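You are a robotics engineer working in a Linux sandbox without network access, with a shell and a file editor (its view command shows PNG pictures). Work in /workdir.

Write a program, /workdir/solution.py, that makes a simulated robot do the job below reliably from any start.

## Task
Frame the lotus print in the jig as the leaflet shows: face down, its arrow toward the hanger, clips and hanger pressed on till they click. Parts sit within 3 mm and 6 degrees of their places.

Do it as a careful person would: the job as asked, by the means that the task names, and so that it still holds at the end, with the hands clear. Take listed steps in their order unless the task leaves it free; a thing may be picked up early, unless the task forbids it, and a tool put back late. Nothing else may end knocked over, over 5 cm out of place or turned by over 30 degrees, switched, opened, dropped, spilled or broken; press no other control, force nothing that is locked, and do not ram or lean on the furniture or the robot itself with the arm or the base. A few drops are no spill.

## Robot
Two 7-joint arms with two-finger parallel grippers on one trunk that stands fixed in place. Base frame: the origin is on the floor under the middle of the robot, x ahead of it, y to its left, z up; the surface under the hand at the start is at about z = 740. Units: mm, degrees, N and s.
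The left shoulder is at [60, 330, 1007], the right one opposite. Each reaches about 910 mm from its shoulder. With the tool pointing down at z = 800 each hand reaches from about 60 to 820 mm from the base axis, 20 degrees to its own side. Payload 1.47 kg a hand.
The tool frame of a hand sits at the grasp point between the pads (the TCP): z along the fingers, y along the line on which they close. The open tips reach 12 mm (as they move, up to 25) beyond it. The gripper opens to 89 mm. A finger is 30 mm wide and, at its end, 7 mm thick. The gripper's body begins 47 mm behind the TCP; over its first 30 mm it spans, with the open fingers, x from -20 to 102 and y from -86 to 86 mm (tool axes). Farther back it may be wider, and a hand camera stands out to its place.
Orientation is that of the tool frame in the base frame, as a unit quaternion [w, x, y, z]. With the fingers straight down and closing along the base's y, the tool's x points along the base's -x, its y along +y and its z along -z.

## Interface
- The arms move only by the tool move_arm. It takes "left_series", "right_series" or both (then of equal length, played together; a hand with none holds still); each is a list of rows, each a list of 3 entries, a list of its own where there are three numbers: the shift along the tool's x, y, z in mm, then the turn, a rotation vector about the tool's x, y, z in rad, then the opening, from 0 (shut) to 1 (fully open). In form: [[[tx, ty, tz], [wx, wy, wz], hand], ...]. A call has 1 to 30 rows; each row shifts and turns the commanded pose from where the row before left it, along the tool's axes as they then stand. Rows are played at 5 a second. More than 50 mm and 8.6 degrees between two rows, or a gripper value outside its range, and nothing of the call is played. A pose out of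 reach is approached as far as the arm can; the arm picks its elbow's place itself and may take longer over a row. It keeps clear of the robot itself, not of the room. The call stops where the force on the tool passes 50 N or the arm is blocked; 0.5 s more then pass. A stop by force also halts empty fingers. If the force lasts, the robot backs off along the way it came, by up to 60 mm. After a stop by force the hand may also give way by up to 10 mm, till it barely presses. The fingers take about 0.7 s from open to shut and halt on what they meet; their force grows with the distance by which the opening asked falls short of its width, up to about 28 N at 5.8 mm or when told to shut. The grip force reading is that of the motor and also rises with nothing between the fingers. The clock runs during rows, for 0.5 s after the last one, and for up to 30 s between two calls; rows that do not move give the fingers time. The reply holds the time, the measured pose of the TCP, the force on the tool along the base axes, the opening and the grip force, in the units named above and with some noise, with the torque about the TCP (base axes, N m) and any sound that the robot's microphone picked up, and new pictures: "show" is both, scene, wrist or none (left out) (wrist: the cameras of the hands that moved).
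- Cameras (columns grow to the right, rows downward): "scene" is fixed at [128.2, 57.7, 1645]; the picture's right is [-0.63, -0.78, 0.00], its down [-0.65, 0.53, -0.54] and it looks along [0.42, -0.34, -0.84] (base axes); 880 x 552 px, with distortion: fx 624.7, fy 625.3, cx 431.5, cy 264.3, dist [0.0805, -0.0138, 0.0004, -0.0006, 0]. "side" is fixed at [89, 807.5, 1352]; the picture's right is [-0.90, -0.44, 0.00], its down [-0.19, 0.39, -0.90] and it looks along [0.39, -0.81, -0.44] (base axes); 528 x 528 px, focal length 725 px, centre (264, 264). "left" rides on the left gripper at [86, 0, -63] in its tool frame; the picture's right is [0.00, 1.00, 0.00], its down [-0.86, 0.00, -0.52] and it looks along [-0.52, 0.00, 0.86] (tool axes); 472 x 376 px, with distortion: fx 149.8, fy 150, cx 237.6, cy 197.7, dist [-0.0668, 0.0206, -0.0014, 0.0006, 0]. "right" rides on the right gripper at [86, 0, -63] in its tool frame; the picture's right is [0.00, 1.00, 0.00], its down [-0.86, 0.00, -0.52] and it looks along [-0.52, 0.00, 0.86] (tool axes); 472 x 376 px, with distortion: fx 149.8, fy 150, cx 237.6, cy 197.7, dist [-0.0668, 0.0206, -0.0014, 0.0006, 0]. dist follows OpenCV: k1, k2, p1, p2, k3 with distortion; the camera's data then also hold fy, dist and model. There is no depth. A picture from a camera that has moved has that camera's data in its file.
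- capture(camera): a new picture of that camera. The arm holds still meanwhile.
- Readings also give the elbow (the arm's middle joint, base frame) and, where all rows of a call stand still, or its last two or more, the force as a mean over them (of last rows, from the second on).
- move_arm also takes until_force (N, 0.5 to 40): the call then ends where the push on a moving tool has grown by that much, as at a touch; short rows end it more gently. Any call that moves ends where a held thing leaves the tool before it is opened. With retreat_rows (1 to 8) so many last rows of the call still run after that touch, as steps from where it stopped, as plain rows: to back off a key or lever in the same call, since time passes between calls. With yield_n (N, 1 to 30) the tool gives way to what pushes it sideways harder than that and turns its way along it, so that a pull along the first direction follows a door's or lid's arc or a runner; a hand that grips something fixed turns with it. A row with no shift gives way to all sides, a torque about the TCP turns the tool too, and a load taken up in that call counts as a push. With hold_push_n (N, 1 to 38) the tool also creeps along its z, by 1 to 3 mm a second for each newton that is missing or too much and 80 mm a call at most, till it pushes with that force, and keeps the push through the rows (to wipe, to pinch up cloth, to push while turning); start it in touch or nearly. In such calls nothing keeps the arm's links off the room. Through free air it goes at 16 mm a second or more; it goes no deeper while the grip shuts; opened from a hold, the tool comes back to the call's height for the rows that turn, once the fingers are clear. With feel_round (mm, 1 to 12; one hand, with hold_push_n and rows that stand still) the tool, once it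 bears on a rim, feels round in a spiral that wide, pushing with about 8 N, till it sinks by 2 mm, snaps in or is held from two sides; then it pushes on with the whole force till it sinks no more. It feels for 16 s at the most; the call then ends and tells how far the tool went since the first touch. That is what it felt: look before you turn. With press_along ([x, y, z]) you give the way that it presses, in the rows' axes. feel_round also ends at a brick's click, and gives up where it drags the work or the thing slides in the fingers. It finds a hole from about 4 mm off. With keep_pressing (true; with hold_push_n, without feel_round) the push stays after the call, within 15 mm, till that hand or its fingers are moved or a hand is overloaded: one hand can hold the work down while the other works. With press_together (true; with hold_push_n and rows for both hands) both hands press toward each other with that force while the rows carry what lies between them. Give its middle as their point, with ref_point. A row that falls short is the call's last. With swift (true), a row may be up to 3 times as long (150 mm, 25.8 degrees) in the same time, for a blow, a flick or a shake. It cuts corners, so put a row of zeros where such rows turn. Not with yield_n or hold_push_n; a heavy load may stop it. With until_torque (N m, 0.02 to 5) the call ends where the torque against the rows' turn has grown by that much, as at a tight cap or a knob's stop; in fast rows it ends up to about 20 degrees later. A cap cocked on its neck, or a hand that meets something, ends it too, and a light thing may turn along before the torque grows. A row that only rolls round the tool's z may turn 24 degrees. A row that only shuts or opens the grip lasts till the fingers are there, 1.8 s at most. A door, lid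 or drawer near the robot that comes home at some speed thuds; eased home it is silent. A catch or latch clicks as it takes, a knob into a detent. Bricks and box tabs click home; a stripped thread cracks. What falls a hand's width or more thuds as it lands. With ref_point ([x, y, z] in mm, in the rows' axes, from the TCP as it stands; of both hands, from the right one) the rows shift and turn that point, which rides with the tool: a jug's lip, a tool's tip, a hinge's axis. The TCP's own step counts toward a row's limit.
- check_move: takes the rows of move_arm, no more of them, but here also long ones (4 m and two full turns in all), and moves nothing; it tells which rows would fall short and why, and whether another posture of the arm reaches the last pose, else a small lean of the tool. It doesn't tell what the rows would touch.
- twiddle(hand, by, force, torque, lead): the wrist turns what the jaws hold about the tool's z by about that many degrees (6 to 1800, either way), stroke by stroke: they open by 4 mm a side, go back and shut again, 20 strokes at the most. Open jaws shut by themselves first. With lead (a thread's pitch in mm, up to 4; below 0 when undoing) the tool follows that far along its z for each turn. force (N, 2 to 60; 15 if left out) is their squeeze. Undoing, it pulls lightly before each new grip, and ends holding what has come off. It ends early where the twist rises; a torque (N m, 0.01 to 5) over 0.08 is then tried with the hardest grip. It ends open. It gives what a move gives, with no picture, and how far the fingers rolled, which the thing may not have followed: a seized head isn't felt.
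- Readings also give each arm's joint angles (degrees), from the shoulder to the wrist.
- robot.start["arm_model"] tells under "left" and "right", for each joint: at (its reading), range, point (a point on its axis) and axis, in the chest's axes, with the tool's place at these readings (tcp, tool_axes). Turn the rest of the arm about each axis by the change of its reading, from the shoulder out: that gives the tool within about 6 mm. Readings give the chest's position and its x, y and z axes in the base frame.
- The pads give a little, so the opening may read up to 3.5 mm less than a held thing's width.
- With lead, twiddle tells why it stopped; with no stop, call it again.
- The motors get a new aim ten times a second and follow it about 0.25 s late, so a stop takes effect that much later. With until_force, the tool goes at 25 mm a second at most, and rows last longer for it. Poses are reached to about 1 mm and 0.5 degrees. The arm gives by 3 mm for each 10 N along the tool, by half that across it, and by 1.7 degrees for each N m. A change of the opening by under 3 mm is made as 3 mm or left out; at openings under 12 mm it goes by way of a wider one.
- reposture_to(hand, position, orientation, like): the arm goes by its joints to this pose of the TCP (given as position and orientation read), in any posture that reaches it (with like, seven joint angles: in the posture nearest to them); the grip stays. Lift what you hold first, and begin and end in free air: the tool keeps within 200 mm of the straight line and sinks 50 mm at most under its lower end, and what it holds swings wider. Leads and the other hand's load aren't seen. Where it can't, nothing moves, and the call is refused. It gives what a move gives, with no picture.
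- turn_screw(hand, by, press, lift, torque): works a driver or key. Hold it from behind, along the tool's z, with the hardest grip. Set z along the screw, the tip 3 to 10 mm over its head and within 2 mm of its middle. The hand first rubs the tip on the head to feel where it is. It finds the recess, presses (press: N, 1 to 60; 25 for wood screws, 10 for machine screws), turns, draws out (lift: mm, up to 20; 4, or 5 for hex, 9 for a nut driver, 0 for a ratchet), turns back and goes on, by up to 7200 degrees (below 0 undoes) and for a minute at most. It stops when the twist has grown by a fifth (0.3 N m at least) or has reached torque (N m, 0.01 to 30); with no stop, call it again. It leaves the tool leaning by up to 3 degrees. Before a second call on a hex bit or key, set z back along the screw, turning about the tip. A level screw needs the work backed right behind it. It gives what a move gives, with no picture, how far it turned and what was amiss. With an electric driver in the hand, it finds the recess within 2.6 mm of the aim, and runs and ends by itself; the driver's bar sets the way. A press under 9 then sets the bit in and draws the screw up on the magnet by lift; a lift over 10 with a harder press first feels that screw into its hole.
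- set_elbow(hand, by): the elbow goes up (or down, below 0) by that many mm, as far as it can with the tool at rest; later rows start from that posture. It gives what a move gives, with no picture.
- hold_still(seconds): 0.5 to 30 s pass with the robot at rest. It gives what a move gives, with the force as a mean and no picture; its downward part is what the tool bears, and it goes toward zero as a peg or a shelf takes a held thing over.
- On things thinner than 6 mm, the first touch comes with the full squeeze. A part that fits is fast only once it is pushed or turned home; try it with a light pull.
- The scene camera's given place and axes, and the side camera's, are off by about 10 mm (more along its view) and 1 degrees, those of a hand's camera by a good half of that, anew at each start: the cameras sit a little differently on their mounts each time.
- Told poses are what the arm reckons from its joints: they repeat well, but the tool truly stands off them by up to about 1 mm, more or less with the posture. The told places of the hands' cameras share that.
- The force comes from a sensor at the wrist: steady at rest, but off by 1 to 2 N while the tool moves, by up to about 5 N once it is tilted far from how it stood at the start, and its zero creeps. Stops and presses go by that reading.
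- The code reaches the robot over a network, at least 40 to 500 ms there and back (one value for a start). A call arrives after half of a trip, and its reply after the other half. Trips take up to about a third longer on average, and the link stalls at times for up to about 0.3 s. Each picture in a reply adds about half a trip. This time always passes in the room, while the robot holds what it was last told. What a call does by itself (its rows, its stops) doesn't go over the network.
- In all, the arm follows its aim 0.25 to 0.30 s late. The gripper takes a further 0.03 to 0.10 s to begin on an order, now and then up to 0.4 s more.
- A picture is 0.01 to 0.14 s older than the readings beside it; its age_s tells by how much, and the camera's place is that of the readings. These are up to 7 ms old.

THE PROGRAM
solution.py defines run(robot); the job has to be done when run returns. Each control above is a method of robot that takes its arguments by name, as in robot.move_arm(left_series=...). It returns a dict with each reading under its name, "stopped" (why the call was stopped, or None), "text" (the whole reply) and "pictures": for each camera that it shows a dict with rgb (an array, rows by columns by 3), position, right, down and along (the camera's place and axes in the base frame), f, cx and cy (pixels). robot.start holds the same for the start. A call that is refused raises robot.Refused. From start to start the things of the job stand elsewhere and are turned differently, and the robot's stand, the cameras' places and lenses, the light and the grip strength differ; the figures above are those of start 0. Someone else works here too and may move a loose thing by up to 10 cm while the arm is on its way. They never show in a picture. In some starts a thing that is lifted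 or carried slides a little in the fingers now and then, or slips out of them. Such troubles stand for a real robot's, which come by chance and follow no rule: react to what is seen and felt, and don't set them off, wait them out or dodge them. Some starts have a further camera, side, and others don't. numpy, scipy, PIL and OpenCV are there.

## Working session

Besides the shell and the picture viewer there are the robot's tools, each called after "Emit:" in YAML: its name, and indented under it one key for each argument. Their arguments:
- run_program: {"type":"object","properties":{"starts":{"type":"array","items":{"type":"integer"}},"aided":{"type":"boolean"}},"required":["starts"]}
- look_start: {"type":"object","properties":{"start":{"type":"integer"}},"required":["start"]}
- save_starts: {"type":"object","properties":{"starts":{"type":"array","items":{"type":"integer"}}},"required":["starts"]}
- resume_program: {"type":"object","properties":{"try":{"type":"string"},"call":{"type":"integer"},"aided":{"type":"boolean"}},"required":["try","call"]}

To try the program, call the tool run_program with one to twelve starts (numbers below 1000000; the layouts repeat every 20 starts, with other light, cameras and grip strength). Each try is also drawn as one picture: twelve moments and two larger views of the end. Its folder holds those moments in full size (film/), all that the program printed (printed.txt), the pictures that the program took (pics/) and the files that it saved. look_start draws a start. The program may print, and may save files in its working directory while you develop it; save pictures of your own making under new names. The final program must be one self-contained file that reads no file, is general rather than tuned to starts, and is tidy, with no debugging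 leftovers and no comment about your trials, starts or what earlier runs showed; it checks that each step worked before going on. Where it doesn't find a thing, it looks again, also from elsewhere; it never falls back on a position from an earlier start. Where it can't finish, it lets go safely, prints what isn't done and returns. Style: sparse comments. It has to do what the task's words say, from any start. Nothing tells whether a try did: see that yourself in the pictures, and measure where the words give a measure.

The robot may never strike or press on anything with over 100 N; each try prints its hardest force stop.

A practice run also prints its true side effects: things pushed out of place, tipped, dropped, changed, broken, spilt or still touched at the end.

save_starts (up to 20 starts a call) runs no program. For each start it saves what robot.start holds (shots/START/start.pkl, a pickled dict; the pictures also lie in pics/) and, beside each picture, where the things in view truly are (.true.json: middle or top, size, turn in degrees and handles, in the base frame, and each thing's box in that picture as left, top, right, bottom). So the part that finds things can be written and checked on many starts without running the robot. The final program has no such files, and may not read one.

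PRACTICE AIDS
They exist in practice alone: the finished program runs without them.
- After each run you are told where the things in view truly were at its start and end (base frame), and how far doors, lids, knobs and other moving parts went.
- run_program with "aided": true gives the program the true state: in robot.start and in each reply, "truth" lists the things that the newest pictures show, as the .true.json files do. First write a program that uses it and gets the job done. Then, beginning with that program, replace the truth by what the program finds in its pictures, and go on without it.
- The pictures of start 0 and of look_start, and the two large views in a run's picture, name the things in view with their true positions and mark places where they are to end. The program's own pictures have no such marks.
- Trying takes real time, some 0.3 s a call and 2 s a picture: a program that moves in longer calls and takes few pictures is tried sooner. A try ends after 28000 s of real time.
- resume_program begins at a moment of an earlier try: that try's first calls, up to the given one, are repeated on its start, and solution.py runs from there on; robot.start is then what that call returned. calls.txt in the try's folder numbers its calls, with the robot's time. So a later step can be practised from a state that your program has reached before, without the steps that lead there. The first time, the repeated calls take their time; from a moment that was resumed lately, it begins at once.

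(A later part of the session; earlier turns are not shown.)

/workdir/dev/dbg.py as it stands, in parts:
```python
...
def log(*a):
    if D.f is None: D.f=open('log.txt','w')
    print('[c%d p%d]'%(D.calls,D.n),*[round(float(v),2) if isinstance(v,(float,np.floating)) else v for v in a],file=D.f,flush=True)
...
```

```bash
cd /workdir && cat src/p1_shapes.py src/p3_arm.py
```

```text
"""Frames a print in a jig with the right arm and its hand camera."""
import collections
import functools
import itertools

import cv2
import numpy as np
from scipy.ndimage import gaussian_filter1d
from scipy.optimize import linprog
from scipy.spatial.transform import Rotation

X, Y, Z = np.eye(3)
DOWN = np.diag([-1.0, 1.0, -1.0, 1.0])
SHOULDER = np.array([60.0, -330.0, 1007.0])
TABLE = 740.0
WIDE = 88.8


class Trouble(Exception):
    pass


class Lost(Trouble):
    def __init__(self, thing, how="is not where it was"):
        super().__init__(f"the {thing.kind} {how}")
        self.thing = thing


# Poses are 4 x 4 matrices; angles are in degrees.

def unit(v):
    return np.asarray(v, float) / np.linalg.norm(v)


def shift(x=0.0, y=0.0, z=0.0):
    T = np.eye(4)
    T[:3, 3] = x, y, z
    return T


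def turn(rotvec):
    T = np.eye(4)
    T[:3, :3] = cv2.Rodrigues(np.radians(np.asarray(rotvec, float)))[0]
    return T


def rotvec_of(T):
    return np.degrees(Rotation.from_matrix(T[:3, :3]).as_rotvec())


def inv(T):
    U = np.eye(4)
    U[:3, :3] = T[:3, :3].T
    U[:3, 3] = -T[:3, 3] @ T[:3, :3]
    return U


def apply(T, points):
    return np.asarray(points, float) @ T[:3, :3].T + T[:3, 3]


def flat(x, y, z, yaw=0.0):
    return shift(x, y, z) @ turn(Z * yaw)


def nudge(T, x):
    return T @ shift(*x[:3]) @ turn(x[3:6])


def wrap(angle, period=360.0):
    return (angle + period / 2) % period - period / 2


def bearing(v):
    return np.degrees(np.arctan2(v[1], v[0]))


def yaw_of(T):
    return bearing(T[:, 0])


def tilt_of(T):
    return np.degrees(np.arccos(np.clip(T[2, 2], -1, 1)))


def apart(a, b):
    return np.linalg.norm(np.asarray(a)[:2] - np.asarray(b)[:2])


def hand(point, yaw, pitch=0.0, roll=0.0):
    """Tool pointing down. At yaw 180 the camera is on the far side; a positive pitch raises it."""
    return flat(*point, yaw) @ DOWN @ turn(Y * pitch) @ turn(X * roll)


def rect(x0, x1, y0, y1):
    return [(x0, y0), (x1, y0), (x1, y1), (x0, y1)]


def disc(x, y, radius, corners=20):
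    a = np.arange(corners) * 2 * np.pi / corners
    return np.c_[x + radius * np.cos(a), y + radius * np.sin(a)]


def prism(polygon, low, high, along=2):
    ends = np.concatenate([np.c_[polygon, np.full(len(polygon), float(h))] for h in (low, high)])
    return ends[:, ([2, 0, 1], [0, 2, 1], [0, 1, 2])[along]]


def box(x0, x1, y0, y1, z0, z1):
    return prism(rect(x0, x1, y0, y1), z0, z1)


class Body:
    """A union of convex prisms. Its tint, if any, lets the edge search ignore its own shading."""

    def __init__(self, prisms, tint=None):
        self.prisms, self.tint = prisms, tint
        self.corners = np.concatenate(prisms)
        edges, sides, normals, offsets, self.starts = [], [], [], [], []
        first = 0
        for V in prisms:
            n = len(V) // 2
            i = np.arange(n)
            j = (i + 1) % n
            cap = np.cross(V[1] - V[0], V[2] - V[1])
            N = np.r_[np.cross(V[j] - V[i], V[i + n] - V[i]), [cap, cap]]
            on = np.r_[V[:n], V[[0, n]]]
            N *= (np.sign(((on - V.mean(0)) * N).sum(1)) / np.linalg.norm(N, axis=1))[:, None]
            self.starts.append(len(normals))
            edges += list(first + np.r_[np.c_[i, j], np.c_[i + n, j + n], np.c_[j, j + n]])
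            sides += list(len(normals) + np.r_[np.c_[i, i * 0 + n], np.c_[i, i * 0 + n + 1], np.c_[i, j]])
            normals += list(N)
            offsets += list((N * on).sum(1))
            first += 2 * n
        self.edges, self.sides, self.normals, self.offsets = map(np.array, (edges, sides, normals, offsets))

    def depth(self, T, rays):
        """Distance along each ray from the origin to the body at pose T; inf where it misses."""
        slope = rays @ T[:3, :3] @ self.normals.T
        with np.errstate(divide="ignore", invalid="ignore"):
            t = (self.offsets - self.normals @ inv(T)[:3, 3]) / slope
        enter = np.maximum.reduceat(np.where(slope < 0, t, -np.inf), self.starts, 1)
        leave = np.minimum.reduceat(np.where(slope >= 0, t, np.inf), self.starts, 1)
        return np.where((enter < leave) & (leave > 0), enter, np.inf).min(1)

    def distance(self, T, points):
        """Lower bound of each point's distance from the body at pose T; negative inside."""
        heights = apply(inv(T), points) @ self.normals.T - self.offsets
        return np.maximum.reduceat(heights, self.starts, -1).min(-1)


def tip_reach(width):
    return np.sqrt(55 ** 2 - (width / 2 - 9) ** 2) - 29.9


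def both_sides(prisms):
    return [V * (1, side, 1) for V in prisms for side in (1, -1)]


def pads(width):
    y, z = width / 2 + 0.2, tip_reach(width) - 2.4
    face = [(-15, z - 42), (15.8, z - 42), (15.8, z - 2.4), (14.4, z), (-13.6, z), (-15, z - 2.4)]
    return Body(both_sides([prism(face, y, y + 6.7, 1), box(-6.8, 7.6, y + 5, y + 13.7, z - 42, z - 10.4)]))


def knuckles(width):
    y, z = width / 2, tip_reach(width)
    links = [(y, z - 41), (y + 18, z - 39), (y + 36, z - 58), (y + 36, z - 70), (48, -95), (10, -80)]
    return Body(both_sides([prism(links, -18, 18, 0)]) + [box(-21, 21, -46, 46, -80, -46)])


# The jig's origin is on its floor, a bar's under the middle of its outer face, with y inward.
JIG_FLOOR, BAR_HEIGHT, BAR_WIDTH, LONG, SHORT = 12.0, 16.0, 28.0, 117.9, 92.5
JIG_BASE = Body([box(-136.9, 136.9, -111.5, 111.5, -JIG_FLOOR, 0)])
JIG_BLOCKS = Body(both_sides([V * (end, 1, 1) for end in (1, -1) for V in (
    prism([(93.5, 0), (108.5, 0), (108.5, 8), (96, 8), (93.5, 5.5)], 78.9, 133.9, 0),
    prism([(118.9, 0), (133.9, 0), (133.9, 8), (121.4, 8), (118.9, 5.5)], 53.5, 93.51, 1))]))


def bar_body(half):
    w, along, inward = BAR_WIDTH, unit([-1, 1]), unit([-1, -1])
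    pocket = np.array([half - 14, 14])
    a, d = pocket - 4.1 * along, pocket + 4.1 * along
    b, c = pocket - 6.8 * along + 9.5 * inward, pocket + 6.8 * along + 9.5 * inward
    top = [[(half, 0), a, b, (b[0], 0)], [(b[0], 0), b, c, (c[0], w), (0, w), (0, 0)], [c, d, (half - w, w)]]
    lip = prism([(-half, 0), (half, 0), (half - 34, 34), (34 - half, 34)], 0, 4)
    return Body([lip] + [prism(p, 4, BAR_HEIGHT) * (end, 1, 1) for p in top for end in (1, -1)], (150, 100, 65))


BARS = {LONG: bar_body(LONG), SHORT: bar_body(SHORT)}
PIN = Body([prism(disc(0, 0, 2, 12), 0, 5)])
PINS = {"long bar": (-45, 45), "pinned short bar": (0,)}
PIN_INSET, BOARD_HEIGHT = 18.0, 6.0

# The rack's origin is on its plate, a sheet's in the middle of the edge that it stands on.
PLATE_HEIGHT, SHEET_X, SHEET_HALF, SHEET_HEIGHT = 8.0, 60.3, 88.9, 127.0
SLOTS = {"mount": 90.0, "backing": 30.0, "pane": -30.0, "print": -90.0}
THICK = {"mount": 2.0, "backing": 4.0, "pane": 3.0, "print": 2.0}
PLATE = Body([box(-159, 159, -124, 124, -PLATE_HEIGHT, 0)])
RAILS = Body([box(SHEET_X - 70, SHEET_X + 70, y + side * (THICK[name] / 2 + 1), y + side * (THICK[name] / 2 + 9), 0, 21)
              for name, y in SLOTS.items() for side in (1, -1)])
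SHEETS = {name: Body([box(-SHEET_HALF, SHEET_HALF, -t / 2, t / 2, 0, SHEET_HEIGHT)]) for name, t in THICK.items()}
SHEETS["mount"] = Body([box(x0, x1, -1, 1, z0, z1) for x0, x1, z0, z1 in (
    (-88.9, 88.9, 0, 18), (-88.9, 88.9, 109, 127), (-88.9, -70.9, 0, 127), (70.9, 88.9, 0, 127))])


def lying(name):
    """A sheet's pose, face down, in axes that have their origin under its middle."""
    return shift(0, -SHEET_HEIGHT / 2, THICK[name] / 2) @ turn(X * -90)


# A sheet's face is toward its y. The frames on its edges have z outward.
SHEET_MIDDLE = shift(z=SHEET_HEIGHT / 2)
SHEET_FLIPS = [SHEET_MIDDLE @ turn(axis * 180) @ inv(SHEET_MIDDLE) for axis in (0 * X, X, Y, Z)]
SHEET_EDGES = [(SHEET_MIDDLE @ turn(Y * 90 * k) @ shift(z=reach), half)
               for k, (reach, half) in enumerate([(SHEET_HEIGHT / 2, SHEET_HALF), (SHEET_HALF, SHEET_HEIGHT / 2)] * 2)]

# A small part's origin is in its middle or that of its hub; x runs along the key, tab or ring.
RING = [prism([disc(20, 0, r, 8)[k] for r, k in ((9.6, i - 1), (9.6, i), (5, i), (5, i - 1))], -7, -5) for i in range(8)]
PARTS = {
    "key": Body([prism([(0, -3.4), (9 * end, -6), (9 * end, 6), (0, 3.4)], -6, 6) for end in (1, -1)], (160, 50, 50)),
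    "clip": Body([prism(disc(0, 0, 7, 16), -7, 7), box(0, 23.7, -4.3, 4.3, -7, -4.5)]),
    "hanger": Body([prism(disc(0, 0, 7, 16), -7, 7), box(0, 14, -5, 5, -7, -5)] + RING, (150, 110, 30)),
}
HALF_HEIGHT = {"key": 6.0, "clip": 7.0, "hanger": 7.0}
COUNTS = {"key": 4, "hanger": 1, "clip": 4}
POCKET = Body([prism([(0, -4.1), (9.8 * end, -6.8), (9.8 * end, 6.8), (0, 4.1)], -0.1, 0) for end in (1, -1)])
def wire_points(prisms, spacing):
    body = Body(prisms)
    a, b = body.corners[body.edges.T]
    return np.concatenate([np.linspace(p, q, int(np.linalg.norm(q - p) / spacing) + 2) for p, q in zip(a, b)])


WIRES = {kind: wire_points(body.prisms, 3) for kind, body in PARTS.items()}


@functools.lru_cache(64)
def finger_points(width):
    y, z = width / 2, tip_reach(width)
    blade = [(x, y + out, z - up) for out, up in ((0, 0), (3.5, 0), (7, 0), (0, 8), (7, 8), (0, 20), (7, 20)) for x in np.linspace(-15.5, 15.5, 9)]
    rib = [(x, y + 14, z - up) for up in (12, 24) for x in (-7.5, 0, 7.5)]
    return np.concatenate(both_sides([np.array(blade + rib)]))


HOUSING = wire_points([box(-21, 21, -46, 46, -78, -47), box(-28, 28, -44, 44, -95, -70), prism(disc(0, 0, 40, 8), -150, -85),
                       box(68, 104, -18, 18, -85, -46), box(38, 76, -8, 8, -135, -78), box(-55, -28, -17, 17, -120, -77),
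                       prism(disc(0, 0, 62, 8), -380, -150)], 11)


@functools.lru_cache(64)
def housing_points(width):
    y, z = width / 2, tip_reach(width)
    links = [(y + 14, z - 32), (y + 18, z - 40), (y + 26, z - 47), (y + 34, z - 54), (y + 42, z - 62), (y + 42, z - 75)]
    return np.r_[HOUSING, [(x, side * y, z) for y, z in links for side in (1, -1) for x in (-18, -6, 6, 18)]]


class Relief:
    """Height map of a scene, for checking how far things stay above it."""
    CORNER, SIZE = np.array([100.0, -1100.0]), (900, 1600)

    def __init__(self, scene, table):
        self.maps = {0: np.full(self.SIZE, table, np.float32)}
        prisms = [apply(T, V) for body, T in scene for V in body.prisms]
        for V in sorted(prisms, key=lambda V: V[:, 2].max()):
            hull = cv2.convexHull((V[:, :2] - self.CORNER)[:, ::-1].round().astype(np.int32))
            cv2.fillConvexPoly(self.maps[0], hull, float(max(V[:, 2].max(), table)))

    def height(self, points, margin=0):
        if margin not in self.maps:
            self.maps[margin] = cv2.dilate(self.maps[0], cv2.getStructuringElement(cv2.MORPH_ELLIPSE, (2 * margin + 1,) * 2))
        i, j = np.moveaxis((np.asarray(points)[..., :2] - self.CORNER + 0.5).astype(int), -1, 0)
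        return self.maps[margin][i.clip(0, self.SIZE[0] - 1), j.clip(0, self.SIZE[1] - 1)]

    def resting(self, T, foot):
        """Where a thing that is about at pose T comes to rest on the points of its foot."""
        level = flat(*T[:2, 3], 0, yaw_of(T))
        plane = linprog([1, *foot.mean(0)[:2]], -np.c_[np.ones(len(foot)), foot[:, :2]], -self.height(apply(level, foot)), bounds=(None, None)).x
        return level @ shift(z=plane[0]) @ turn(np.degrees(np.arctan([plane[2], -plane[1], 0])))

    def gap(self, poses, points, margin):
        """For each pose, the least height of its points over whatever lies within a margin of them."""
        poses = np.asarray(poses)
        placed = points @ np.swapaxes(poses[..., :3, :3], -1, -2) + poses[..., None, :3, 3]
        return (placed[..., 2] - self.height(placed, margin)).min(-1)

    def hand_gap(self, poses, width, margin=8, load=None):
        points = np.r_[finger_points(width), housing_points(width)]
        return self.gap(poses, points if load is None else np.r_[points, load], margin)


def heading(T):
    return bearing(T[:3, 3] - SHOULDER)


def yaw_and_lean(T):
    """Splits a tool pose into a yaw and a tilt (a rotation vector in tool axes)."""
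    axis = np.cross(-Z, T[:3, 2])
    lean = axis / max(np.linalg.norm(axis), 1e-9) * (180 - tilt_of(T))
    upright = turn(-lean) @ T
    return bearing(-upright[:, 0]), lean @ upright[:3, :3]


def forearm(T):
    """About how the forearm points, in tool axes, with the elbow up."""
    wrist = apply(T, -330 * Z) - SHOULDER
    slope = np.radians(np.clip(8 + 0.016 * np.hypot(*wrist[:2]) + 0.165 * wrist[2], 10, 100))
    return (np.sin(slope) * unit(wrist * (1, 1, 0)) - np.cos(slope) * Z) @ T[:3, :3]


def wrist_turn(T):
    """About what the last joint reads at this pose; it ends near 175 either way."""
    return -bearing(forearm(T))


def strain(T):
    """0 for a pose that is easy for the arm, 1 at the end of its reach or where its wrist is wound up or straight."""
    wrist, bend = apply(T, -330 * Z) - SHOULDER, np.degrees(np.arccos(forearm(T)[2]))
    return max(0, (abs(wrist_turn(T)) - 130) / 32, (np.linalg.norm(wrist) - 660) / 65, (330 - np.hypot(*wrist[:2])) / 100, (26 - bend) / 14)


def reading_pose(reply, side):
    w, x, y, z = reply[side + "_orientation"]
    T = shift(*reply[side + "_position"])
    T[:3, :3] = Rotation.from_quat([x, y, z, w]).as_matrix()
    return T


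def rows_for(start, poses, opening):
    steps = [inv(a) @ b for a, b in zip([start] + poses[:-1], poses)]
    return [[D[:3, 3].tolist(), np.radians(rotvec_of(D)).tolist(), opening] for D in steps]


def line(start, end, step=45.0, degrees=8.0):
    D = inv(start) @ end
    n = int(max(np.linalg.norm(D[:3, 3]) / step, np.linalg.norm(rotvec_of(D)) / degrees)) + 1
    return [start @ shift(*D[:3, 3] * k / n) @ turn(rotvec_of(D) * k / n) for k in range(1, n + 1)]


class Arm:
    """The right arm. Every move is reckoned from the measured pose."""

    def __init__(self, robot):
        self.robot, self.asked, self.held, self.clicked, self.failed, self.zero = robot, WIDE, None, False, [], np.zeros(3)
        self.lens = {"told": MOUNT.copy(), "mount": MOUNT, "gain": np.ones(3, np.float32)}
        self.read(robot.start)

    def read(self, reply):
        self.reply, self.pose = reply, reading_pose(reply, "right")
        self.width, self.force = reply["right_grip_width"], np.array(reply["right_ft_force"])
        self.clicked |= any(sound in str(reply.get("heard")) for sound in ("snap", "click"))
        if self.held and ("left the tool" in str(reply["stopped"]) or self.width < self.held.grip / 3):
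            thing, self.held = self.held, None
            thing.T = self.pose @ thing.in_hand
            raise Lost(thing, "slipped out of the fingers")

    def call(self, control, **arguments):
        try:
            self.read(getattr(self.robot, control)(**arguments))
        except self.robot.Refused as refusal:
            raise Trouble(f"{control} was refused: {refusal}") from None

    def play(self, poses, settle=0, look=False, **options):
        """Plays poses as rows. Gives a view if asked to look, else whether a force stopped the call."""
        poses = list(poses) or [self.pose]
        rows = rows_for(self.pose, poses + poses[-1:] * settle, float(np.clip(self.asked / WIDE, 0, 1)))
        for i in range(0, len(rows), 30):
            show = {"show": "wrist"} if look and i + 30 >= len(rows) else {}
            self.call("move_arm", right_series=rows[i:i + 30], **show, **options)
            if self.reply["stopped"]:
                break
        if look:
            shown = self.reply.get("pictures") or {}
            return View(shown["right"], self.pose, self.width, self.lens) if "right" in shown else self.look()
        return bool(self.reply["stopped"])

    def load(self):
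        return apply(self.held.in_hand, wire_points(self.held.body.prisms, 12)) if self.held else None

    def look(self):
        reply = self.robot.capture(camera="right")
        self.clicked |= "snap" in str(reply.get("heard"))
        return View(reply["pictures"]["right"], self.pose, self.width, self.lens)

    def move(self, T, step=45.0, settle=1, **options):
        return self.play(line(self.pose, T, step), settle, **options)

    def rise(self, height, step=45.0, **options):
        return self.move(shift(z=height) @ self.pose, step, **options)

    def jaws(self, width, **options):
        self.asked = width
        return self.play([], 1, **options)

    def touch(self, *way, force=2.0, step=1.5):
        """Goes slowly through some poses till the push has grown by the force; tells whether it did."""
        legs = list(zip((self.pose,) + way, way))
        step = max(step, sum(np.linalg.norm((b - a)[:3, 3]) for a, b in legs) / (29 - len(legs)))
        return self.play([T for a, b in legs for T in line(a, b, step)], 1, until_force=force)

    def reach(self, *way, force=3.0, step=3.0):
        """Like touch, for a way that should be free: goes on after a stop that does not repeat. Tells whether it got through."""
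        for _ in range(4):
            before = self.pose
            if not self.touch(*way, force=force, step=step) or np.linalg.norm((self.pose - way[-1])[:3, 3]) < 2:
                return True
            if np.linalg.norm((self.pose - before)[:3, 3]) < 2.5:
                break
            way = way[-1:]
        return False

    def push(self, limit):
        """Pushes straight down, little by little, till a click or the force limit; then eases off."""
        inward = unit((SHOULDER - self.pose[:3, 3]) * (1, 1, 0))
        for i in range(int(limit / 2)):
            load = self.force - self.zero
            if self.clicked or load[2] > limit:
                break
            self.move(shift(*0.13 * load * (1, 1, 0) + (2 if i else 3.5) * (0.3 * inward - Z)) @ self.pose)
            log('push', self.pose[:3, 3], self.force - self.zero, self.clicked)  #dbg
        self.move(shift(*(self.force - self.zero) * (0.13, 0.13, 0.4)) @ self.pose)

    def route(self, T, height, pace):
        """Poses up to a height, across and down to T. The wrist turns the way that it can go, and far only while upright."""
        (yaw0, lean0), (yaw1, lean1) = yaw_and_lean(self.pose), yaw_and_lean(T)
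        yaw0 += 360 * round((180 + heading(self.pose) - self.reply["right_joint angles"][6] - yaw0) / 360)
        yaw1 += 360 * round((180 + heading(T) - wrist_turn(T) - yaw1) / 360)
        a, b = np.r_[self.pose[:2, 3], max(self.pose[2, 3], height), yaw0, lean0], np.r_[T[:2, 3], max(T[2, 3], height), yaw1, lean1]
        upright = [np.r_[c[:4], 0, 0, 0] for c in (a, b) if np.linalg.norm(c[4:]) > 20 and abs(yaw1 - yaw0) > 25]
        stops = [a]
        for c in upright + [b]:
            n = int(max(np.linalg.norm((c - stops[-1])[:3]) / 90, np.linalg.norm((c - stops[-1])[3:]) / 18) / pace) + 1
            stops += list(np.linspace(stops[-1], c, n + 1)[1:])
        across = [hand(c[:3], c[3]) @ turn(c[4:]) for c in stops]
        up = line(self.pose, across[0], 45 * pace) if a[2] > self.pose[2, 3] else []
        return up, across[1:], (line(across[-1], T, 45 * pace) if b[2] > T[2, 3] else [])

    def raise_elbow(self):
        reach = unit(apply(self.pose, -330 * Z) - SHOULDER)
        elbow = np.array(self.reply["right_elbow"]) - SHOULDER
        if abs(unit(elbow - elbow @ reach * reach) @ unit(np.cross(Z, reach))) > 0.5:
            self.call("set_elbow", hand="right", by=250)

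    def unwind(self):
        """Brings the arm back to its usual posture, high over the table."""
        self.rise(max(1080 - self.pose[2, 3], 0), 20)
        self.move(shift(*(np.array([450, -280, 1080]) - self.pose[:3, 3])) @ self.pose, 25)
        self.call("reposture_to", hand="right", position=[450, -280, 1080], orientation=[0, 1, 0, 0], like=[0, -15, 0, 115, 0, 80, 5])

    def travel(self, T, relief, width=None, settle=2, **options):
        """Goes to T at the lowest height that keeps the hand and its load clear."""
        widths, load = {self.width, self.width if width is None else width}, self.load()
        for again in False, True:
            if again or self.reply["right_joint angles"][5] < 0:
                self.unwind()
            elif relief.hand_gap(self.pose, self.width, 3, load) > 4:
                self.raise_elbow()
            for height in np.arange(min(self.pose[2, 3], T[2, 3]), 1200, 12):
                up, across, down = self.route(T, height, 0.42 if self.held else 1.0)
                dense = [U for a, b in zip(([self.pose] + up)[-1:] + across, across) for U in line(a, b, 12)]
                if all(relief.hand_gap(dense, w, 8, load).min() > 7 for w in widths):
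                    break
            else:
                raise Trouble("there is no free way for the hand")
            if width is not None and up and abs(width - self.asked) > 3:
                self.play(up)
                up = []
            self.asked = self.asked if width is None else width
            result = self.play(up + up[-1:] + across + (across[-1:] + down if down else []), settle, swift=not self.held, **options)
            if np.linalg.norm((self.pose - T)[:3, 3]) < 8 and np.linalg.norm(rotvec_of(inv(T) @ self.pose)) < 4:
                return result
        raise Trouble("the arm does not get where it should")

    def take(self, thing, grip):
        """Comes down on a thing from close above and shuts the fingers on it."""
        if not self.reach(grip.tool, force=4):
            self.failed.append(grip.tool)
            raise Lost(thing, "has something in its way")
        self.jaws(0)
        off = (inv(self.pose) @ grip.tool)[:3, 3]
        log('take', thing.kind, grip.width, self.width, off, self.force)  #dbg
        least = max(grip.width - 4.2, grip.width / 3) if grip.direct else grip.width / 3
        if not least < self.width < grip.width + (2 if grip.direct else 4):
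            self.failed.append(grip.tool)
            self.jaws(grip.opening)
            raise Lost(thing, "was missed by the fingers")
        self.held, thing.grip, thing.in_hand = thing, grip.width, shift(off[0], 0, off[2]) @ grip.in_hand

    def is_new(self, tool, reach=7):
        """Whether a tool pose is unlike those that have failed."""
        return not any(np.linalg.norm((T - tool)[:3, 3]) < reach and np.linalg.norm(rotvec_of(inv(T) @ tool)) < 10 for T in self.failed)

    def untried(self, grips):
        return (grip for grip in grips if self.is_new(grip.tool))

    def release(self, play=6.0, **options):
        thing, self.held = self.held, None
        thing.T = self.pose @ thing.in_hand
        return self.jaws(thing.grip + play, **options)

    def park_left(self):
        """Takes the left hand out of the way, above everything on the table."""
        start = reading_pose(self.reply, "left")
        up = shift(z=max(1050 - start[2, 3], 0)) @ start
        aside = shift(400 - up[0, 3], 480 - up[1, 3]) @ up
        self.call("move_arm", left_series=rows_for(start, line(start, up) + line(up, aside), 1.0)[:30])


def viewpoint(target, yaw, height, back=0.0, pitch=0.0):
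    """Tool pose that has the camera a height over the target, and back from it on the camera's side."""
    T = hand((0, 0, 0), yaw, pitch)
    return shift(*(np.asarray(target) + apply(turn(Z * yaw), (-back, 0, height)) - (T @ MOUNT)[:3, 3])) @ T
```

```bash
cd /workdir && cat dev/lib.py dev/lg.sh dev/dbg.py; ls runs | tail -14; cat runs/020_start63/printed.txt | grep -n -E "^(part|pinch|set down|hanger|make room|Not done)|hanger" | cut -c1-200 | tail -60
```

```text
import glob,pickle,sys,time,json,os
for _f in sorted(glob.glob('/workdir/src/p*.py')): exec(compile(open(_f).read(),_f,'exec'))
from mont import montage,crop
np.set_printoptions(suppress=True,linewidth=170,precision=2)
def overlay(v,items,box=None,s=4,col=(0,255,255),cam=False,gamma=1,creases=False,others=()):
    items=items if cam else [(b,v.seen(T)) for b,T in items]
    oth=[(b,v.seen(T)) for b,T in others]
    pts=[v.outline(b,T,items[:i]+items[i+1:]+oth,1.2,creases)[1] for i,(b,T) in enumerate(items)]
    pts=np.concatenate(pts) if pts else np.zeros((0,2))
    x0,y0,x1,y1=box if box is not None else (0,0,472,376)
    x0=min(max(x0,0),460);y0=min(max(y0,0),366); x1=max(x1,x0+5); y1=max(y1,y0+5)
    im=cv2.resize((255*(v.image.clip(0,255)/255.)**gamma).astype(np.uint8)[y0:y1,x0:x1],None,fx=s,fy=s,interpolation=cv2.INTER_CUBIC)
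    for a,b in (pts-[x0,y0]+0.5)*s-0.5:
        if 0<=b<im.shape[0]-1 and 0<=a<im.shape[1]-1: im[int(round(b)),int(round(a))]=col
    return np.ascontiguousarray(im[::-1,::-1])
def around(v,p,r):
    a,b=v.project(np.array(p,float)).astype(int); return (a-r,b-r,a+r,b+r)
def label(im,t,y=12):
    im=np.ascontiguousarray(im); cv2.putText(im,str(t),(2,y),0,0.45,(255,255,0),1); return im
def load(run,lens=None,tags=None):
    lens0=lens; lens=lens or newlens(); out=[]
    for f in sorted(glob.glob(glob.glob('/workdir/runs/'+run)[0]+'/views/*.pkl')):
        p,w,tag,truth,*more=pickle.load(open(f,'rb'))
        if tags and not tag.startswith(tuple(tags)): continue
        v=View(p,more[0] if more else None,w,lens)
        if not more: v.reading=v.told@inv(shift(-1.9,0,3.7)@MOUNT if run.endswith('t13') else MOUNT)
        v.state=more[1] if len(more)>1 else None
        if v.state: v.lens=v.state['lens'] if lens0 is None else lens; tag=tag+'/'.join(v.state['stack'][-5:-1])
        v.tag=tag; v.truth=truth; v.n=int(os.path.basename(f)[:3]); out.append(v)
    return out
def up(v,s=1): return label(crop(v.rgb,(0,0,472,376),s),'%d %s'%(v.n,v.tag))
def P(T): return '(%.1f %.1f %.1f y%.1f t%.1f)'%(*T[:3,3],yaw_of(T),tilt_of(T))
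def log(*a): print(*[round(float(v),2) if isinstance(v,(float,np.floating)) else v for v in a])
def tr(v,n): return [t for t in v.truth if n in t['name']]
cv2.setNumThreads(1)
def newlens(): return {'told':MOUNT.copy(),'mount':MOUNT,'gain':np.ones(3,np.float32)}
def scatter(sets,xr,yr,n=420,step=(0.2,0.2)):
    im=np.full((n,n,3),255,np.uint8); px=lambda x:int((x-xr[0])/(xr[1]-xr[0])*n); py=lambda y:int(n-(y-yr[0])/(yr[1]-yr[0])*n)
    for x in np.arange(xr[0],xr[1],step[0]): cv2.line(im,(px(x),0),(px(x),n),(220,)*3); cv2.putText(im,'%.3g'%round(x,3),(px(x),n-3),0,0.35,(0,0,0))
    for y in np.arange(yr[0],yr[1],step[1]): cv2.line(im,(0,py(y)),(n,py(y)),(220,)*3); cv2.putText(im,'%.3g'%round(y,3),(0,py(y)),0,0.35,(0,0,0))
    for Q,col in sets:
        for x,y in Q:
            if 0<=px(x)<n and 0<=py(y)<n: im[py(y),px(x)]=col
    return im
def job(st):
    j=Job.__new__(Job); j.arm=Arm.__new__(Arm); j.arm.held=None; j.arm.failed=[]; j.front=st.get('front',0)
    j.jig,j.rack,j.board,j.standing,j.room=st['jig'],st['rack'],st['board'],dict(st['standing']),dict(st['room'])
    def th(k,T): return Thing(k,PARTS[k] if k in PARTS else SHEETS[k] if k in SHEETS else BARS[LONG if k=='long bar' else SHORT],T)
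    j.loose=[th(*a[:2]) for a in st['loose']]; j.seated={k:(th(kind,j.jig@s),s) for k,(kind,s) in st['seated'].items()}
    return j
def TT(v,*names):
    T=v.truth['things'] if isinstance(v.truth,dict) else v.truth
    return [(t['name'],t['centre'],t['yaw'],t['tilt']) for t in T if any(n in t['name'] for n in names)]
#!/bin/bash
# usage: lg.sh run start [n] [exclude]
grep -v "\] part \|\] bar [0-9]\|~~~\|^    \|^ *^" /workdir/runs/$1_start$2/log.txt | grep -v "${4:-zzzz}" | sed 's/  */ /g; s/File "solution.py", //' | tail -${3:-30} | cut -c1-${W:-190}
import pickle, time, traceback, os
np.set_printoptions(suppress=True, linewidth=200, precision=2)
RESUME=None
class D: tag=''; n=0; calls=0; f=None; t0=time.time(); robot=None; truth={}
def log(*a):
    if D.f is None: D.f=open('log.txt','w')
    print('[c%d p%d]'%(D.calls,D.n),*[round(float(v),2) if isinstance(v,(float,np.floating)) else v for v in a],file=D.f,flush=True)
def P(T): return '(%.1f %.1f %.1f y%.1f t%.1f)'%(*T[:3,3],yaw_of(T),tilt_of(T))
class Spy:
    def __init__(s,robot):
        s._r=robot; s.start=robot.start; s.Refused=robot.Refused; D.cf=open('moves.txt','w')
    def __getattr__(s,name):
        f=getattr(s._r,name)
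        def g(**kw):
            t=time.time(); D.calls+=1; r=f(**kw)
            if 'right_position' in r:
                o={k:v for k,v in kw.items() if not k.endswith('series')}
                extra={k:v for k,v in r.items() if not k.startswith(('left','right','chest')) and k not in('text','pictures','truth','stopped','time_s')}
                print(D.calls,name,len(kw.get('right_series',[])),o,'t',r['time_s'],r['right_position'],'w',r['right_grip_width'],r['right_finger_force'],'F',r['right_ft_force'],'M',r['right_moment'],'J',np.round(r['right_joint angles']).astype(int),'E',np.round(r['right_elbow']).astype(int),'STOP '+str(r['stopped']) if r['stopped'] else '',extra or '','%.1fs'%(time.time()-t),file=D.cf,flush=True)
            if D.calls==3 or 'click' in r.get('text','') or kw.get('feel_round'): print('   TEXT',[l for l in r['text'].splitlines() if not l.startswith(('left','right','chest','truth'))][:6] if D.calls>3 else '',file=D.cf,flush=True)
            if r.get('truth'): D.truth=r['truth']
            return r
        return g
_vi=View.__init__
def _view_init(self,picture,reading,width,lens):
    _vi(self,picture,reading,width,lens); self.n=D.n
    os.makedirs('views',exist_ok=True); pickle.dump((dict(picture),width,D.tag,D.truth,reading,_state()),open('views/%03d.pkl'%D.n,'wb')); D.n+=1
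View.__init__=_view_init

D.job=None
def _state():
    j=D.job
    if j is None: return None
    f=lambda t:(t.kind,t.T.copy(),None if t.in_hand is None else t.in_hand.copy())
    import inspect
    return dict(front=j.front,jig=j.jig,rack=j.rack,board=j.board,lens=dict(j.arm.lens),standing=dict(j.standing),room=dict(j.room),loose=[f(t) for t in j.loose],seated={k:(t.kind,s) for k,(t,s) in j.seated.items()},held=f(j.arm.held) if j.arm.held else None,stack=[q.function for q in inspect.stack(0)[2:9]][::-1])
_ji=Bench.__init__
def _job_init(self,robot):
    cv2.setNumThreads(1); _ji(self,Spy(robot)); D.job=self
Bench.__init__=_job_init

_play=Arm.play
def _play2(self,poses,settle=0,look=False,**o):
    poses=list(poses); r=_play(self,poses,settle,look,**o)
    if poses and not self.reply['stopped']: print('   ERR',D.calls,settle,(self.pose-poses[-1])[:3,3].round(2),rotvec_of(inv(poses[-1])@self.pose).round(2),file=D.cf)
    return r
Arm.play=_play2
def ckpt(job,name):
    st=_state(); st['calls']=D.calls+getattr(D,'base',0); st['asked']=job.arm.asked
    os.makedirs('ckpt',exist_ok=True); pickle.dump(st,open('ckpt/%s.pkl'%name.replace(' ','_'),'wb')); log('CKPT',name,st['calls'])
def _thing(k,T=None,ih=None):
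    t=Thing(k,PARTS[k] if k in PARTS else SHEETS[k] if k in SHEETS else BARS[LONG if k=='long bar' else SHORT],T); t.in_hand=ih; return t
def restore(job,path):
    st=pickle.load(open(path,'rb')); job.jig,job.rack,job.board,job.standing=st['jig'],st['rack'],st['board'],st['standing']
    job.room={k:min(v,88) for k,v in st['room'].items()}; job.arm.lens.update(st['lens']); job.loose=[_thing(*a) for a in st['loose']]; job.seated={k:(_thing(kind,job.jig@s),s) for k,(kind,s) in st['seated'].items()}
    job.front=st.get('front',job.rack[0,3]-199); job.arm.asked=st['asked']; D.base=st['calls']
def truth(*names):
    T=D.truth['things'] if isinstance(D.truth,dict) else D.truth
    return [(t['name'],t['centre'],t['yaw'],t['tilt']) for t in T if any(n in t['name'] for n in names)]
019_start56
019_start57
020_start60
020_start61
020_start62
020_start63
020_start64
020_start65
020_start66
020_start67
020_start68
020_start69
020_start70
020_start71
5:hanger the hanger slipped out of the fingers
6:hanger the hanger was missed by the fingers
7:hanger no hanger can be reached
8:hanger no hanger can be reached
9:hanger no hanger can be reached
10:Not done: the hanger is not in place
```

```bash
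cd /workdir && grep -n "CKPT hanger" runs/020_start63/log.txt; sed -n '/CKPT hanger/,$p' runs/020_start63/log.txt | grep -v "~~~\|^    \|^ *^\|File \|Traceback" | cut -c1-170 | head -90
```

```text
403:[c506 p131] CKPT hanger 506
[c506 p131] CKPT hanger 506
[c508 p133] part hanger (651.3 -610.2 746.9 y-8.2 t89.7) [1.11 0.71] 1.1
[c508 p133] pinch hanger (651.3 -610.2 746.9 y-8.2 t89.7) (np.float64(36.6), np.float64(44.6), False) 82.0 [7.83 0.   0.  ] [-3.   11.3  21.78]
[c509 p134] last look hanger 0.87 499.0
[c511 p134] take hanger 36.6 35.1 [-0.49  0.07  1.36] [-0.6 -1.5  1.3]
<run_path>.Lost: the hanger slipped out of the fingers

[c518 p137] part hanger (543.3 -177.0 776.4 y55.5 t152.2) [1.36 1.65 1.62] 0.07
[c520 p139] part hanger (543.0 -176.6 776.9 y53.5 t150.6) [1.37 1.33] 0.56
[c520 p139] pinch hanger (543.0 -176.6 776.9 y53.5 t150.6) (14, 22, False) 69.0 [-2.21 -0.   -0.  ] [-6.   -0.   19.17]
[c521 p140] last look hanger 1.14 383.44
[c523 p140] take hanger 14 14.0 [ 0.15 -0.14  0.24] [-0.2 -1.3 -0.4]
[c527 p140] set down hanger 65.0 85.67 0.11 [-1.3 -0.7 -2. ]
[c532 p142] part hanger (516.8 21.8 766.5 y126.9 t29.3) [0.64 0.6 ] 0.72
[c532 p142] pinch hanger (516.8 21.8 766.5 y126.9 t29.3) (14, 22, False) 127.0 [ 0.16  0.   -0.  ] [ 0.   -0.   21.17]
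[c533 p143] last look hanger 0.13 294.68
[c535 p143] take hanger 14 0.0 [-0.27  0.8   1.4 ] [-0.8 -1.8  2.4]
<run_path>.Lost: the hanger was missed by the fingers

[c540 p146] part hanger (523.5 19.0 755.8 y133.2 t138.6) [0.82 0.86 0.76] -1.49
[c542 p148] part hanger (524.0 18.2 755.8 y131.8 t139.9) [0.96 0.87] -0.4
[c542 p148] pinch hanger (524.0 18.2 755.8 y131.8 t139.9) (14, 22, False) -103.0 [ 9.19  0.   -0.  ] [13.    0.   20.49]
[c543 p149] last look hanger 0.89 577.79
[c545 p149] take hanger 14 14.0 [-0.06 -0.02  0.02] [-0.3 -2.2 -0.4]
[c549 p149] set down hanger -20.0 120.84 0.24 [-0.7 -1.8  0.8]
[c553 p151] part hanger (498.7 36.2 755.1 y23.6 t157.6) [0.91 1.03] -1.81
[c553 p151] pinch hanger (498.7 36.2 755.1 y23.6 t157.6) (14, 22, False) 7.0 [-1.14  0.    0.  ] [-6.    0.   19.54]
[c554 p152] last look hanger 0.32 410.45
[c556 p152] take hanger 14 13.5 [ 0.96 -0.22  0.6 ] [-0.4 -1.3 -0.4]
[c561 p152] set down hanger 65.0 92.63 1.35 [-1.6 -0.4 -1.6]
[c567 p154] part hanger (504.2 31.1 753.7 y-0.7 t83.3) [0.43 0.49] -3.23
[c567 p154] part hanger (522.3 40.1 749.8 y-150.6 t140.6) [0.8  0.96] -4.99
[c573 p160] rack [0.18 0.24 0.01] 0.6 734.0
<run_path>.Trouble: no hanger can be reached

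[c580 p166] rack [ 0.07 -0.1   0.01] 0.6 732.0
<run_path>.Trouble: no hanger can be reached

[c588 p172] rack [-0.04  0.12  0.01] 0.63 735.0
<run_path>.Trouble: no hanger can be reached

[c590 p173] real 2181.63 ['the hanger is not in place']
```

```bash
cd /workdir && grep -h "\] part " runs/020_start*/log.txt | awk '{g=$NF; if (g<-3.7) print}' | cut -c1-150 | head -70; echo; for s in 63 69 71; do cat runs/020_start$s/printed.txt | head -8; done
```

```text
[c23 p18] part clip (539.0 -605.4 751.9 y22.3 t134.1) [0.61 0.1 ] -4.15
[c198 p109] part clip (488.1 -654.8 747.3 y20.6 t22.6) [0.49 0.09] -9.39
[c24 p18] part clip (589.1 -653.8 751.5 y21.1 t138.2) [0.45 0.05] -5.27
[c24 p18] part clip (507.3 -552.7 751.2 y-8.9 t79.1) [0.5 0.1] -3.98
[c360 p106] part clip (323.7 -495.1 745.4 y25.1 t21.0) [-0.97 -0.93] -8.74
[c360 p106] part clip (362.5 -486.1 741.5 y-92.4 t91.5) [0.07 0.54] -4.65
[c360 p106] part clip (362.5 -486.5 740.9 y87.9 t90.2) [0.   0.55] -5.06
[c567 p154] part hanger (522.3 40.1 749.8 y-150.6 t140.6) [0.8  0.96] -4.99
[c23 p18] part clip (538.7 -606.1 745.6 y21.2 t25.1) [0.52 0.12] -11.14
[c117 p50] part clip (539.0 -555.1 752.5 y24.1 t137.1) [0.53 0.12] -4.64
[c148 p78] part clip (537.9 -553.2 749.2 y11.0 t3.1) [0.55 0.09] -5.52
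[c23 p18] part clip (539.2 -707.9 746.6 y6.7 t152.3) [0.56 0.12] -10.42
[c23 p18] part clip (393.8 -408.3 747.2 y-176.2 t97.9) [1.05 0.73 1.43 0.6 ] -4.28
[c23 p18] part clip (425.2 -673.9 752.3 y30.4 t138.7) [0.53 0.09] -4.32
[c415 p85] part clip (240.3 -461.9 740.3 y-60.9 t76.9) [ 0.45 -0.62] -6.82
[c24 p18] part clip (489.9 -556.5 746.0 y19.6 t25.2) [0.56 0.07] -10.35
[c24 p18] part clip (503.8 -593.4 738.1 y1.3 t171.6) [-0.02  0.74] -8.83
[c24 p18] part clip (553.4 -552.1 768.6 y-0.8 t90.0) [0.61 0.46] -6.35
[c347 p81] part clip (484.3 -321.8 745.7 y156.7 t91.7) [1.42 1.22] -3.77
[c299 p76] part clip (338.9 -400.2 741.8 y-90.2 t38.2) [ 1.1  -0.01  1.36 -0.64] -7.82
[c301 p78] part clip (409.1 -441.6 759.2 y-63.2 t89.4) [-0.49 -1.1 ] -11.69

near right key the key slipped out of the fingers
near right clip the clip slipped out of the fingers
near right clip the clip slipped out of the fingers
near left clip the clip is not where it was
hanger the hanger slipped out of the fingers
hanger the hanger was missed by the fingers
hanger no hanger can be reached
hanger no hanger can be reached
far right key the key does not find its place
near left clip the clip is not where it was
far right clip the clip was missed by the fingers
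The print is framed.
near right clip the clip is not where it was
The print is framed.
```

```bash
cd /workdir && for s in 63 69 71; do echo == $s; grep -n -B6 "clip is not where\|clip was missed" runs/020_start$s/log.txt | grep -v "~~~\|-    \|- *^\|File \|Traceback" | cut -c1-170 | head -12;  grep -n "\] part clip" runs/020_start$s/log.txt | cut -c1-140| head -34; done
```

```text
== 63
318:<run_path>.Lost: the clip is not where it was
16:[c24 p18] part clip (453.0 -377.2 755.0 y165.0 t0.0) [1.45 0.51 1.18 1.24] 0.45
17:[c24 p18] part clip (470.7 -416.0 755.0 y-164.8 t0.0) [0.58 1.36 1.36 0.97] 0.23
18:[c24 p18] part clip (499.2 -344.3 755.0 y24.3 t0.0) [1.42 1.65 0.72 0.66] -0.18
19:[c24 p18] part clip (405.6 -445.3 755.0 y134.6 t0.0) [0.46 1.31 0.75 1.19] -0.42
20:[c24 p18] part clip (507.3 -552.7 751.2 y-8.9 t79.1) [0.5 0.1] -3.98
21:[c24 p18] part clip (540.7 -387.2 761.5 y-4.0 t29.5) [0.59 0.25] 5.01
206:[c296 p82] part clip (499.0 -344.2 755.0 y23.3 t0.0) [1.38 1.5  1.14 1.09] -0.07
207:[c296 p82] part clip (453.1 -377.2 755.0 y164.5 t0.0) [1.38 0.22 1.06 0.97] 0.2
208:[c296 p82] part clip (444.5 -421.6 755.0 y-153.2 t0.0) [-0.01  1.34  1.1   0.5 ] -0.26
209:[c296 p82] part clip (405.5 -445.2 755.0 y134.9 t0.0) [0.06 1.28 0.86 1.05] -0.38
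210:[c296 p82] part clip (327.8 -400.3 748.9 y42.3 t160.7) [ 1.22 -0.84 -1.17 -0.69] 1.44
211:[c296 p82] part clip (341.7 -481.5 748.9 y162.6 t69.5) [ 0.55  1.54 -0.82  0.78] -3.07
213:[c298 p84] part clip (498.9 -344.7 755.0 y23.7 t0.0) [0.88 1.32] 1.04
246:[c306 p88] part clip (444.4 -421.8 755.0 y-153.6 t0.0) [1.38 1.21 1.43] -2.59
247:[c308 p90] part clip (453.3 -377.8 755.0 y165.4 t0.0) [1.24 1.13] 0.22
278:[c317 p94] part clip (464.2 -355.2 755.0 y148.1 t0.0) [1.72 1.51 1.57] -0.07
279:[c319 p96] part clip (405.6 -445.4 755.0 y135.5 t0.0) [1.15 1.28] 0.55
300:[c360 p106] part clip (323.7 -495.1 745.4 y25.1 t21.0) [-0.97 -0.93] -8.74
301:[c360 p106] part clip (362.5 -486.1 741.5 y-92.4 t91.5) [0.07 0.54] -4.65
302:[c360 p106] part clip (362.5 -486.5 740.9 y87.9 t90.2) [0.   0.55] -5.06
320:[c365 p109] part clip (498.4 -343.1 755.0 y22.3 t0.0) [1.09 1.17] -1.44
321:[c367 p111] part clip (444.6 -422.4 755.0 y-153.9 t0.0) [1.17 1.19] 0.59
338:[c390 p117] part clip (464.5 -355.3 755.0 y147.1 t0.0) [1.24 1.26] 0.12
365:[c438 p125] part clip (498.6 -343.3 755.0 y21.9 t0.0) [0.84 1.32] 1.29
== 69
275:<run_path>.Lost: the clip is not where it was
--
313:<run_path>.Lost: the clip was missed by the fingers
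16:[c23 p18] part clip (393.8 -408.3 747.2 y-176.2 t97.9) [1.05 0.73 1.43 0.6 ] -4.28
17:[c23 p18] part clip (301.4 -601.9 754.8 y-9.4 t0.0) [1.62 1.19 1.23 1.09] -0.2
18:[c23 p18] part clip (367.3 -477.6 754.8 y-2.7 t0.0) [1.39 0.88 0.42 1.55] -0.12
19:[c23 p18] part clip (364.2 -524.2 754.8 y-3.4 t0.0) [0.5  1.3  1.55 0.04] 0.8
20:[c23 p18] part clip (425.2 -673.9 752.3 y30.4 t138.7) [0.53 0.09] -4.32
21:[c23 p18] part clip (242.9 -448.4 751.4 y-145.2 t84.7) [1.   1.08 1.18 0.66] 3.02
235:[c389 p77] part clip (394.9 -409.2 749.3 y-176.4 t60.7) [0.86 0.93 0.68 0.85] -2.34
236:[c389 p77] part clip (242.3 -450.2 747.4 y-148.9 t83.7) [1.03 0.9  1.18 1.34] 2.48
237:[c389 p77] part clip (301.2 -601.8 754.8 y-9.7 t0.0) [1.51 0.94 1.29 1.26] -0.16
238:[c389 p77] part clip (367.2 -477.4 754.8 y-3.6 t0.0) [1.41 0.58 1.41 0.14] -0.03
239:[c389 p77] part clip (364.3 -524.2 754.8 y-3.3 t0.0) [0.16 1.33 1.21 1.44] 0.35
240:[c389 p77] part clip (241.1 -458.2 746.8 y-85.5 t0.0) [0.15 1.31 1.27 0.14] 1.6
242:[c391 p79] part clip (301.2 -602.0 754.8 y-9.5 t0.0) [1.13 1.25] 0.66
259:[c415 p85] part clip (240.3 -461.9 740.3 y-60.9 t76.9) [ 0.45 -0.62] -6.82
277:[c420 p88] part clip (367.0 -477.6 754.8 y-3.1 t0.0) [1.34 1.28 1.22] -1.23
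278:[c422 p90] part clip (364.7 -524.5 754.8 y-3.5 t0.0) [1.23 0.92] 0.52
294:[c444 p96] part clip (394.6 -408.2 749.0 y-175.9 t65.2) [0.89 0.71] -1.6
315:[c453 p100] part clip (393.9 -408.6 746.8 y-177.1 t89.9) [1.46 1.34 1.34] 1.91
316:[c455 p102] part clip (367.3 -477.4 754.8 y-3.9 t0.0) [1.24 1.23] 0.49
334:[c480 p108] part clip (393.9 -408.4 747.3 y-175.9 t84.8) [0.85 0.75] 0.28
339:[c492 p111] part clip (407.7 -88.4 752.7 y-93.3 t0.0) [1.39 1.48] -0.11
== 71
200:<run_path>.Lost: the clip is not where it was
16:[c24 p18] part clip (549.9 -348.8 755.0 y57.7 t0.0) [1.34 1.79 0.97] 0.44
17:[c24 p18] part clip (619.3 -347.0 755.0 y32.5 t0.0) [1.16 1.03 1.26] 0.58
18:[c24 p18] part clip (389.7 -348.0 746.9 y124.8 t0.0) [1.46 0.93 1.14 0.97] 0.9
19:[c24 p18] part clip (423.1 -428.8 755.0 y-112.8 t0.0) [0.32 1.32 1.1  1.38] -0.3
177:[c299 p76] part clip (389.5 -348.0 747.0 y125.1 t0.0) [1.42 0.81 1.2  0.37] 0.94
178:[c299 p76] part clip (423.0 -428.9 755.0 y-113.1 t0.0) [0.25 1.35 1.05 1.23] -0.19
179:[c299 p76] part clip (549.9 -348.8 755.0 y58.1 t0.0) [1.54 1.36 0.91 0.49] 0.43
180:[c299 p76] part clip (619.1 -346.9 755.0 y31.2 t0.0) [0.67 0.85 1.34 0.65] 0.82
181:[c299 p76] part clip (342.0 -477.1 747.0 y88.6 t89.8) [ 0.79 -0.25  1.37 -0.21] -2.07
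182:[c299 p76] part clip (338.9 -400.2 741.8 y-90.2 t38.2) [ 1.1  -0.01  1.36 -0.64] -7.82
184:[c301 p78] part clip (409.1 -441.6 759.2 y-63.2 t89.4) [-0.49 -1.1 ] -11.69
202:[c305 p81] part clip (474.0 -507.9 755.0 y-90.4 t0.0) [1.53 1.26 1.48] -1.17
203:[c307 p83] part clip (550.0 -349.5 755.0 y56.6 t0.0) [1.36 0.93] 1.09
222:[c340 p91] part clip (390.2 -347.7 747.0 y123.9 t0.0) [1.3  1.29] 1.37
240:[c366 p97] part clip (621.0 -348.1 755.0 y32.0 t0.0) [0.8  1.17] 1.35
257:[c389 p103] part clip (476.3 -508.7 755.0 y-92.4 t0.0) [1.34 1.33] 1.21
```

```bash
cd /workdir && cat > /tmp/neg.py <<'E'
import re,glob,numpy as np
for f in sorted(glob.glob('runs/0[12]*_start*/log.txt')):
    if f<'runs/016': continue
    for l in open(f):
        m=re.match(r'\[c(\d+) p(\d+)\] part (\w+) (\(.*\)) \[(.*)\] (\S+)',l)
        if not m: continue
        s=np.array(m[5].split(),float)
        if len(s)>=3 and np.sort(s)[len(s)//3]>(0.3 if m[3]=='hanger' else 0.5) and s.min()<-0.1: print(f[5:16],l.strip()[:120])
E
python3 /tmp/neg.py
```

```text
018_start23 [c24 p18] part clip (326.5 -471.8 751.2 y-1.6 t10.7) [ 0.89  1.28 -0.29  0.97] -1.75
018_start25 [c24 p18] part key (522.3 -578.0 754.6 y47.4 t0.0) [ 1.3   1.2   1.26 -0.66] 0.94
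018_start26 [c24 p18] part key (553.9 -458.3 753.8 y6.8 t0.0) [ 1.09  1.47  0.96 -0.37] 0.98
018_start27 [c25 p18] part clip (291.9 -477.0 747.0 y-86.9 t90.0) [ 1.15 -0.15  1.22  0.66] -2.31
018_start32 [c25 p18] part key (502.7 -507.7 754.1 y14.4 t0.0) [ 1.13  1.67  1.33 -0.13] -0.15
018_start33 [c472 p104] part clip (542.8 -356.6 745.2 y-7.5 t43.9) [-0.18  1.21  0.82  0.93] -3.81
018_start33 [c472 p104] part clip (245.0 -409.3 750.0 y-76.9 t37.9) [-0.33  1.39  1.35  1.64] -2.25
018_start33 [c573 p125] part clip (240.5 -403.3 747.2 y-81.7 t0.0) [-0.15  1.22  1.43  1.4 ] 1.78
018_start37 [c25 p18] part clip (630.2 -350.1 755.0 y89.8 t0.0) [ 1.43  1.72 -0.17  0.92] -0.28
018_start37 [c25 p18] part clip (537.6 -519.2 755.0 y-127.2 t0.0) [ 1.26  0.76  1.24 -0.32] -0.27
018_start38 [c26 p18] part clip (243.5 -360.9 752.2 y-83.9 t124.9) [-0.5   1.25  0.9   0.93] 3.86
018_start39 [c26 p18] part key (492.9 -516.0 754.1 y90.6 t0.0) [ 1.37  1.51  1.2  -0.18] 0.93
018_start39 [c370 p92] part hanger (378.9 -607.5 755.1 y-32.3 t0.0) [ 1.47 -0.83  1.01  1.47] 1.09
020_start60 [c23 p18] part clip (552.0 -577.8 754.2 y11.0 t0.0) [ 1.15  1.96 -0.31  0.53] 0.51
020_start62 [c24 p18] part key (537.7 -611.5 753.9 y74.2 t0.0) [ 1.31  1.26  1.34 -0.22] 0.58
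020_start63 [c296 p82] part clip (341.7 -481.5 748.9 y162.6 t69.5) [ 0.55  1.54 -0.82  0.78] -3.07
020_start65 [c23 p18] part key (522.1 -577.3 754.4 y47.1 t0.0) [ 1.39  1.32  1.35 -0.44] 0.71
020_start66 [c148 p78] part key (554.0 -458.6 754.4 y7.2 t0.0) [ 1.3   1.61  0.52 -0.36] 0.98
020_start68 [c23 p18] part clip (495.7 -664.0 755.6 y51.9 t0.0) [ 1.3   0.8   1.49 -0.11] 0.57
020_start71 [c24 p18] part key (495.0 -524.0 754.0 y74.2 t0.0) [ 1.29  1.3   1.27 -0.31] 1.06
```

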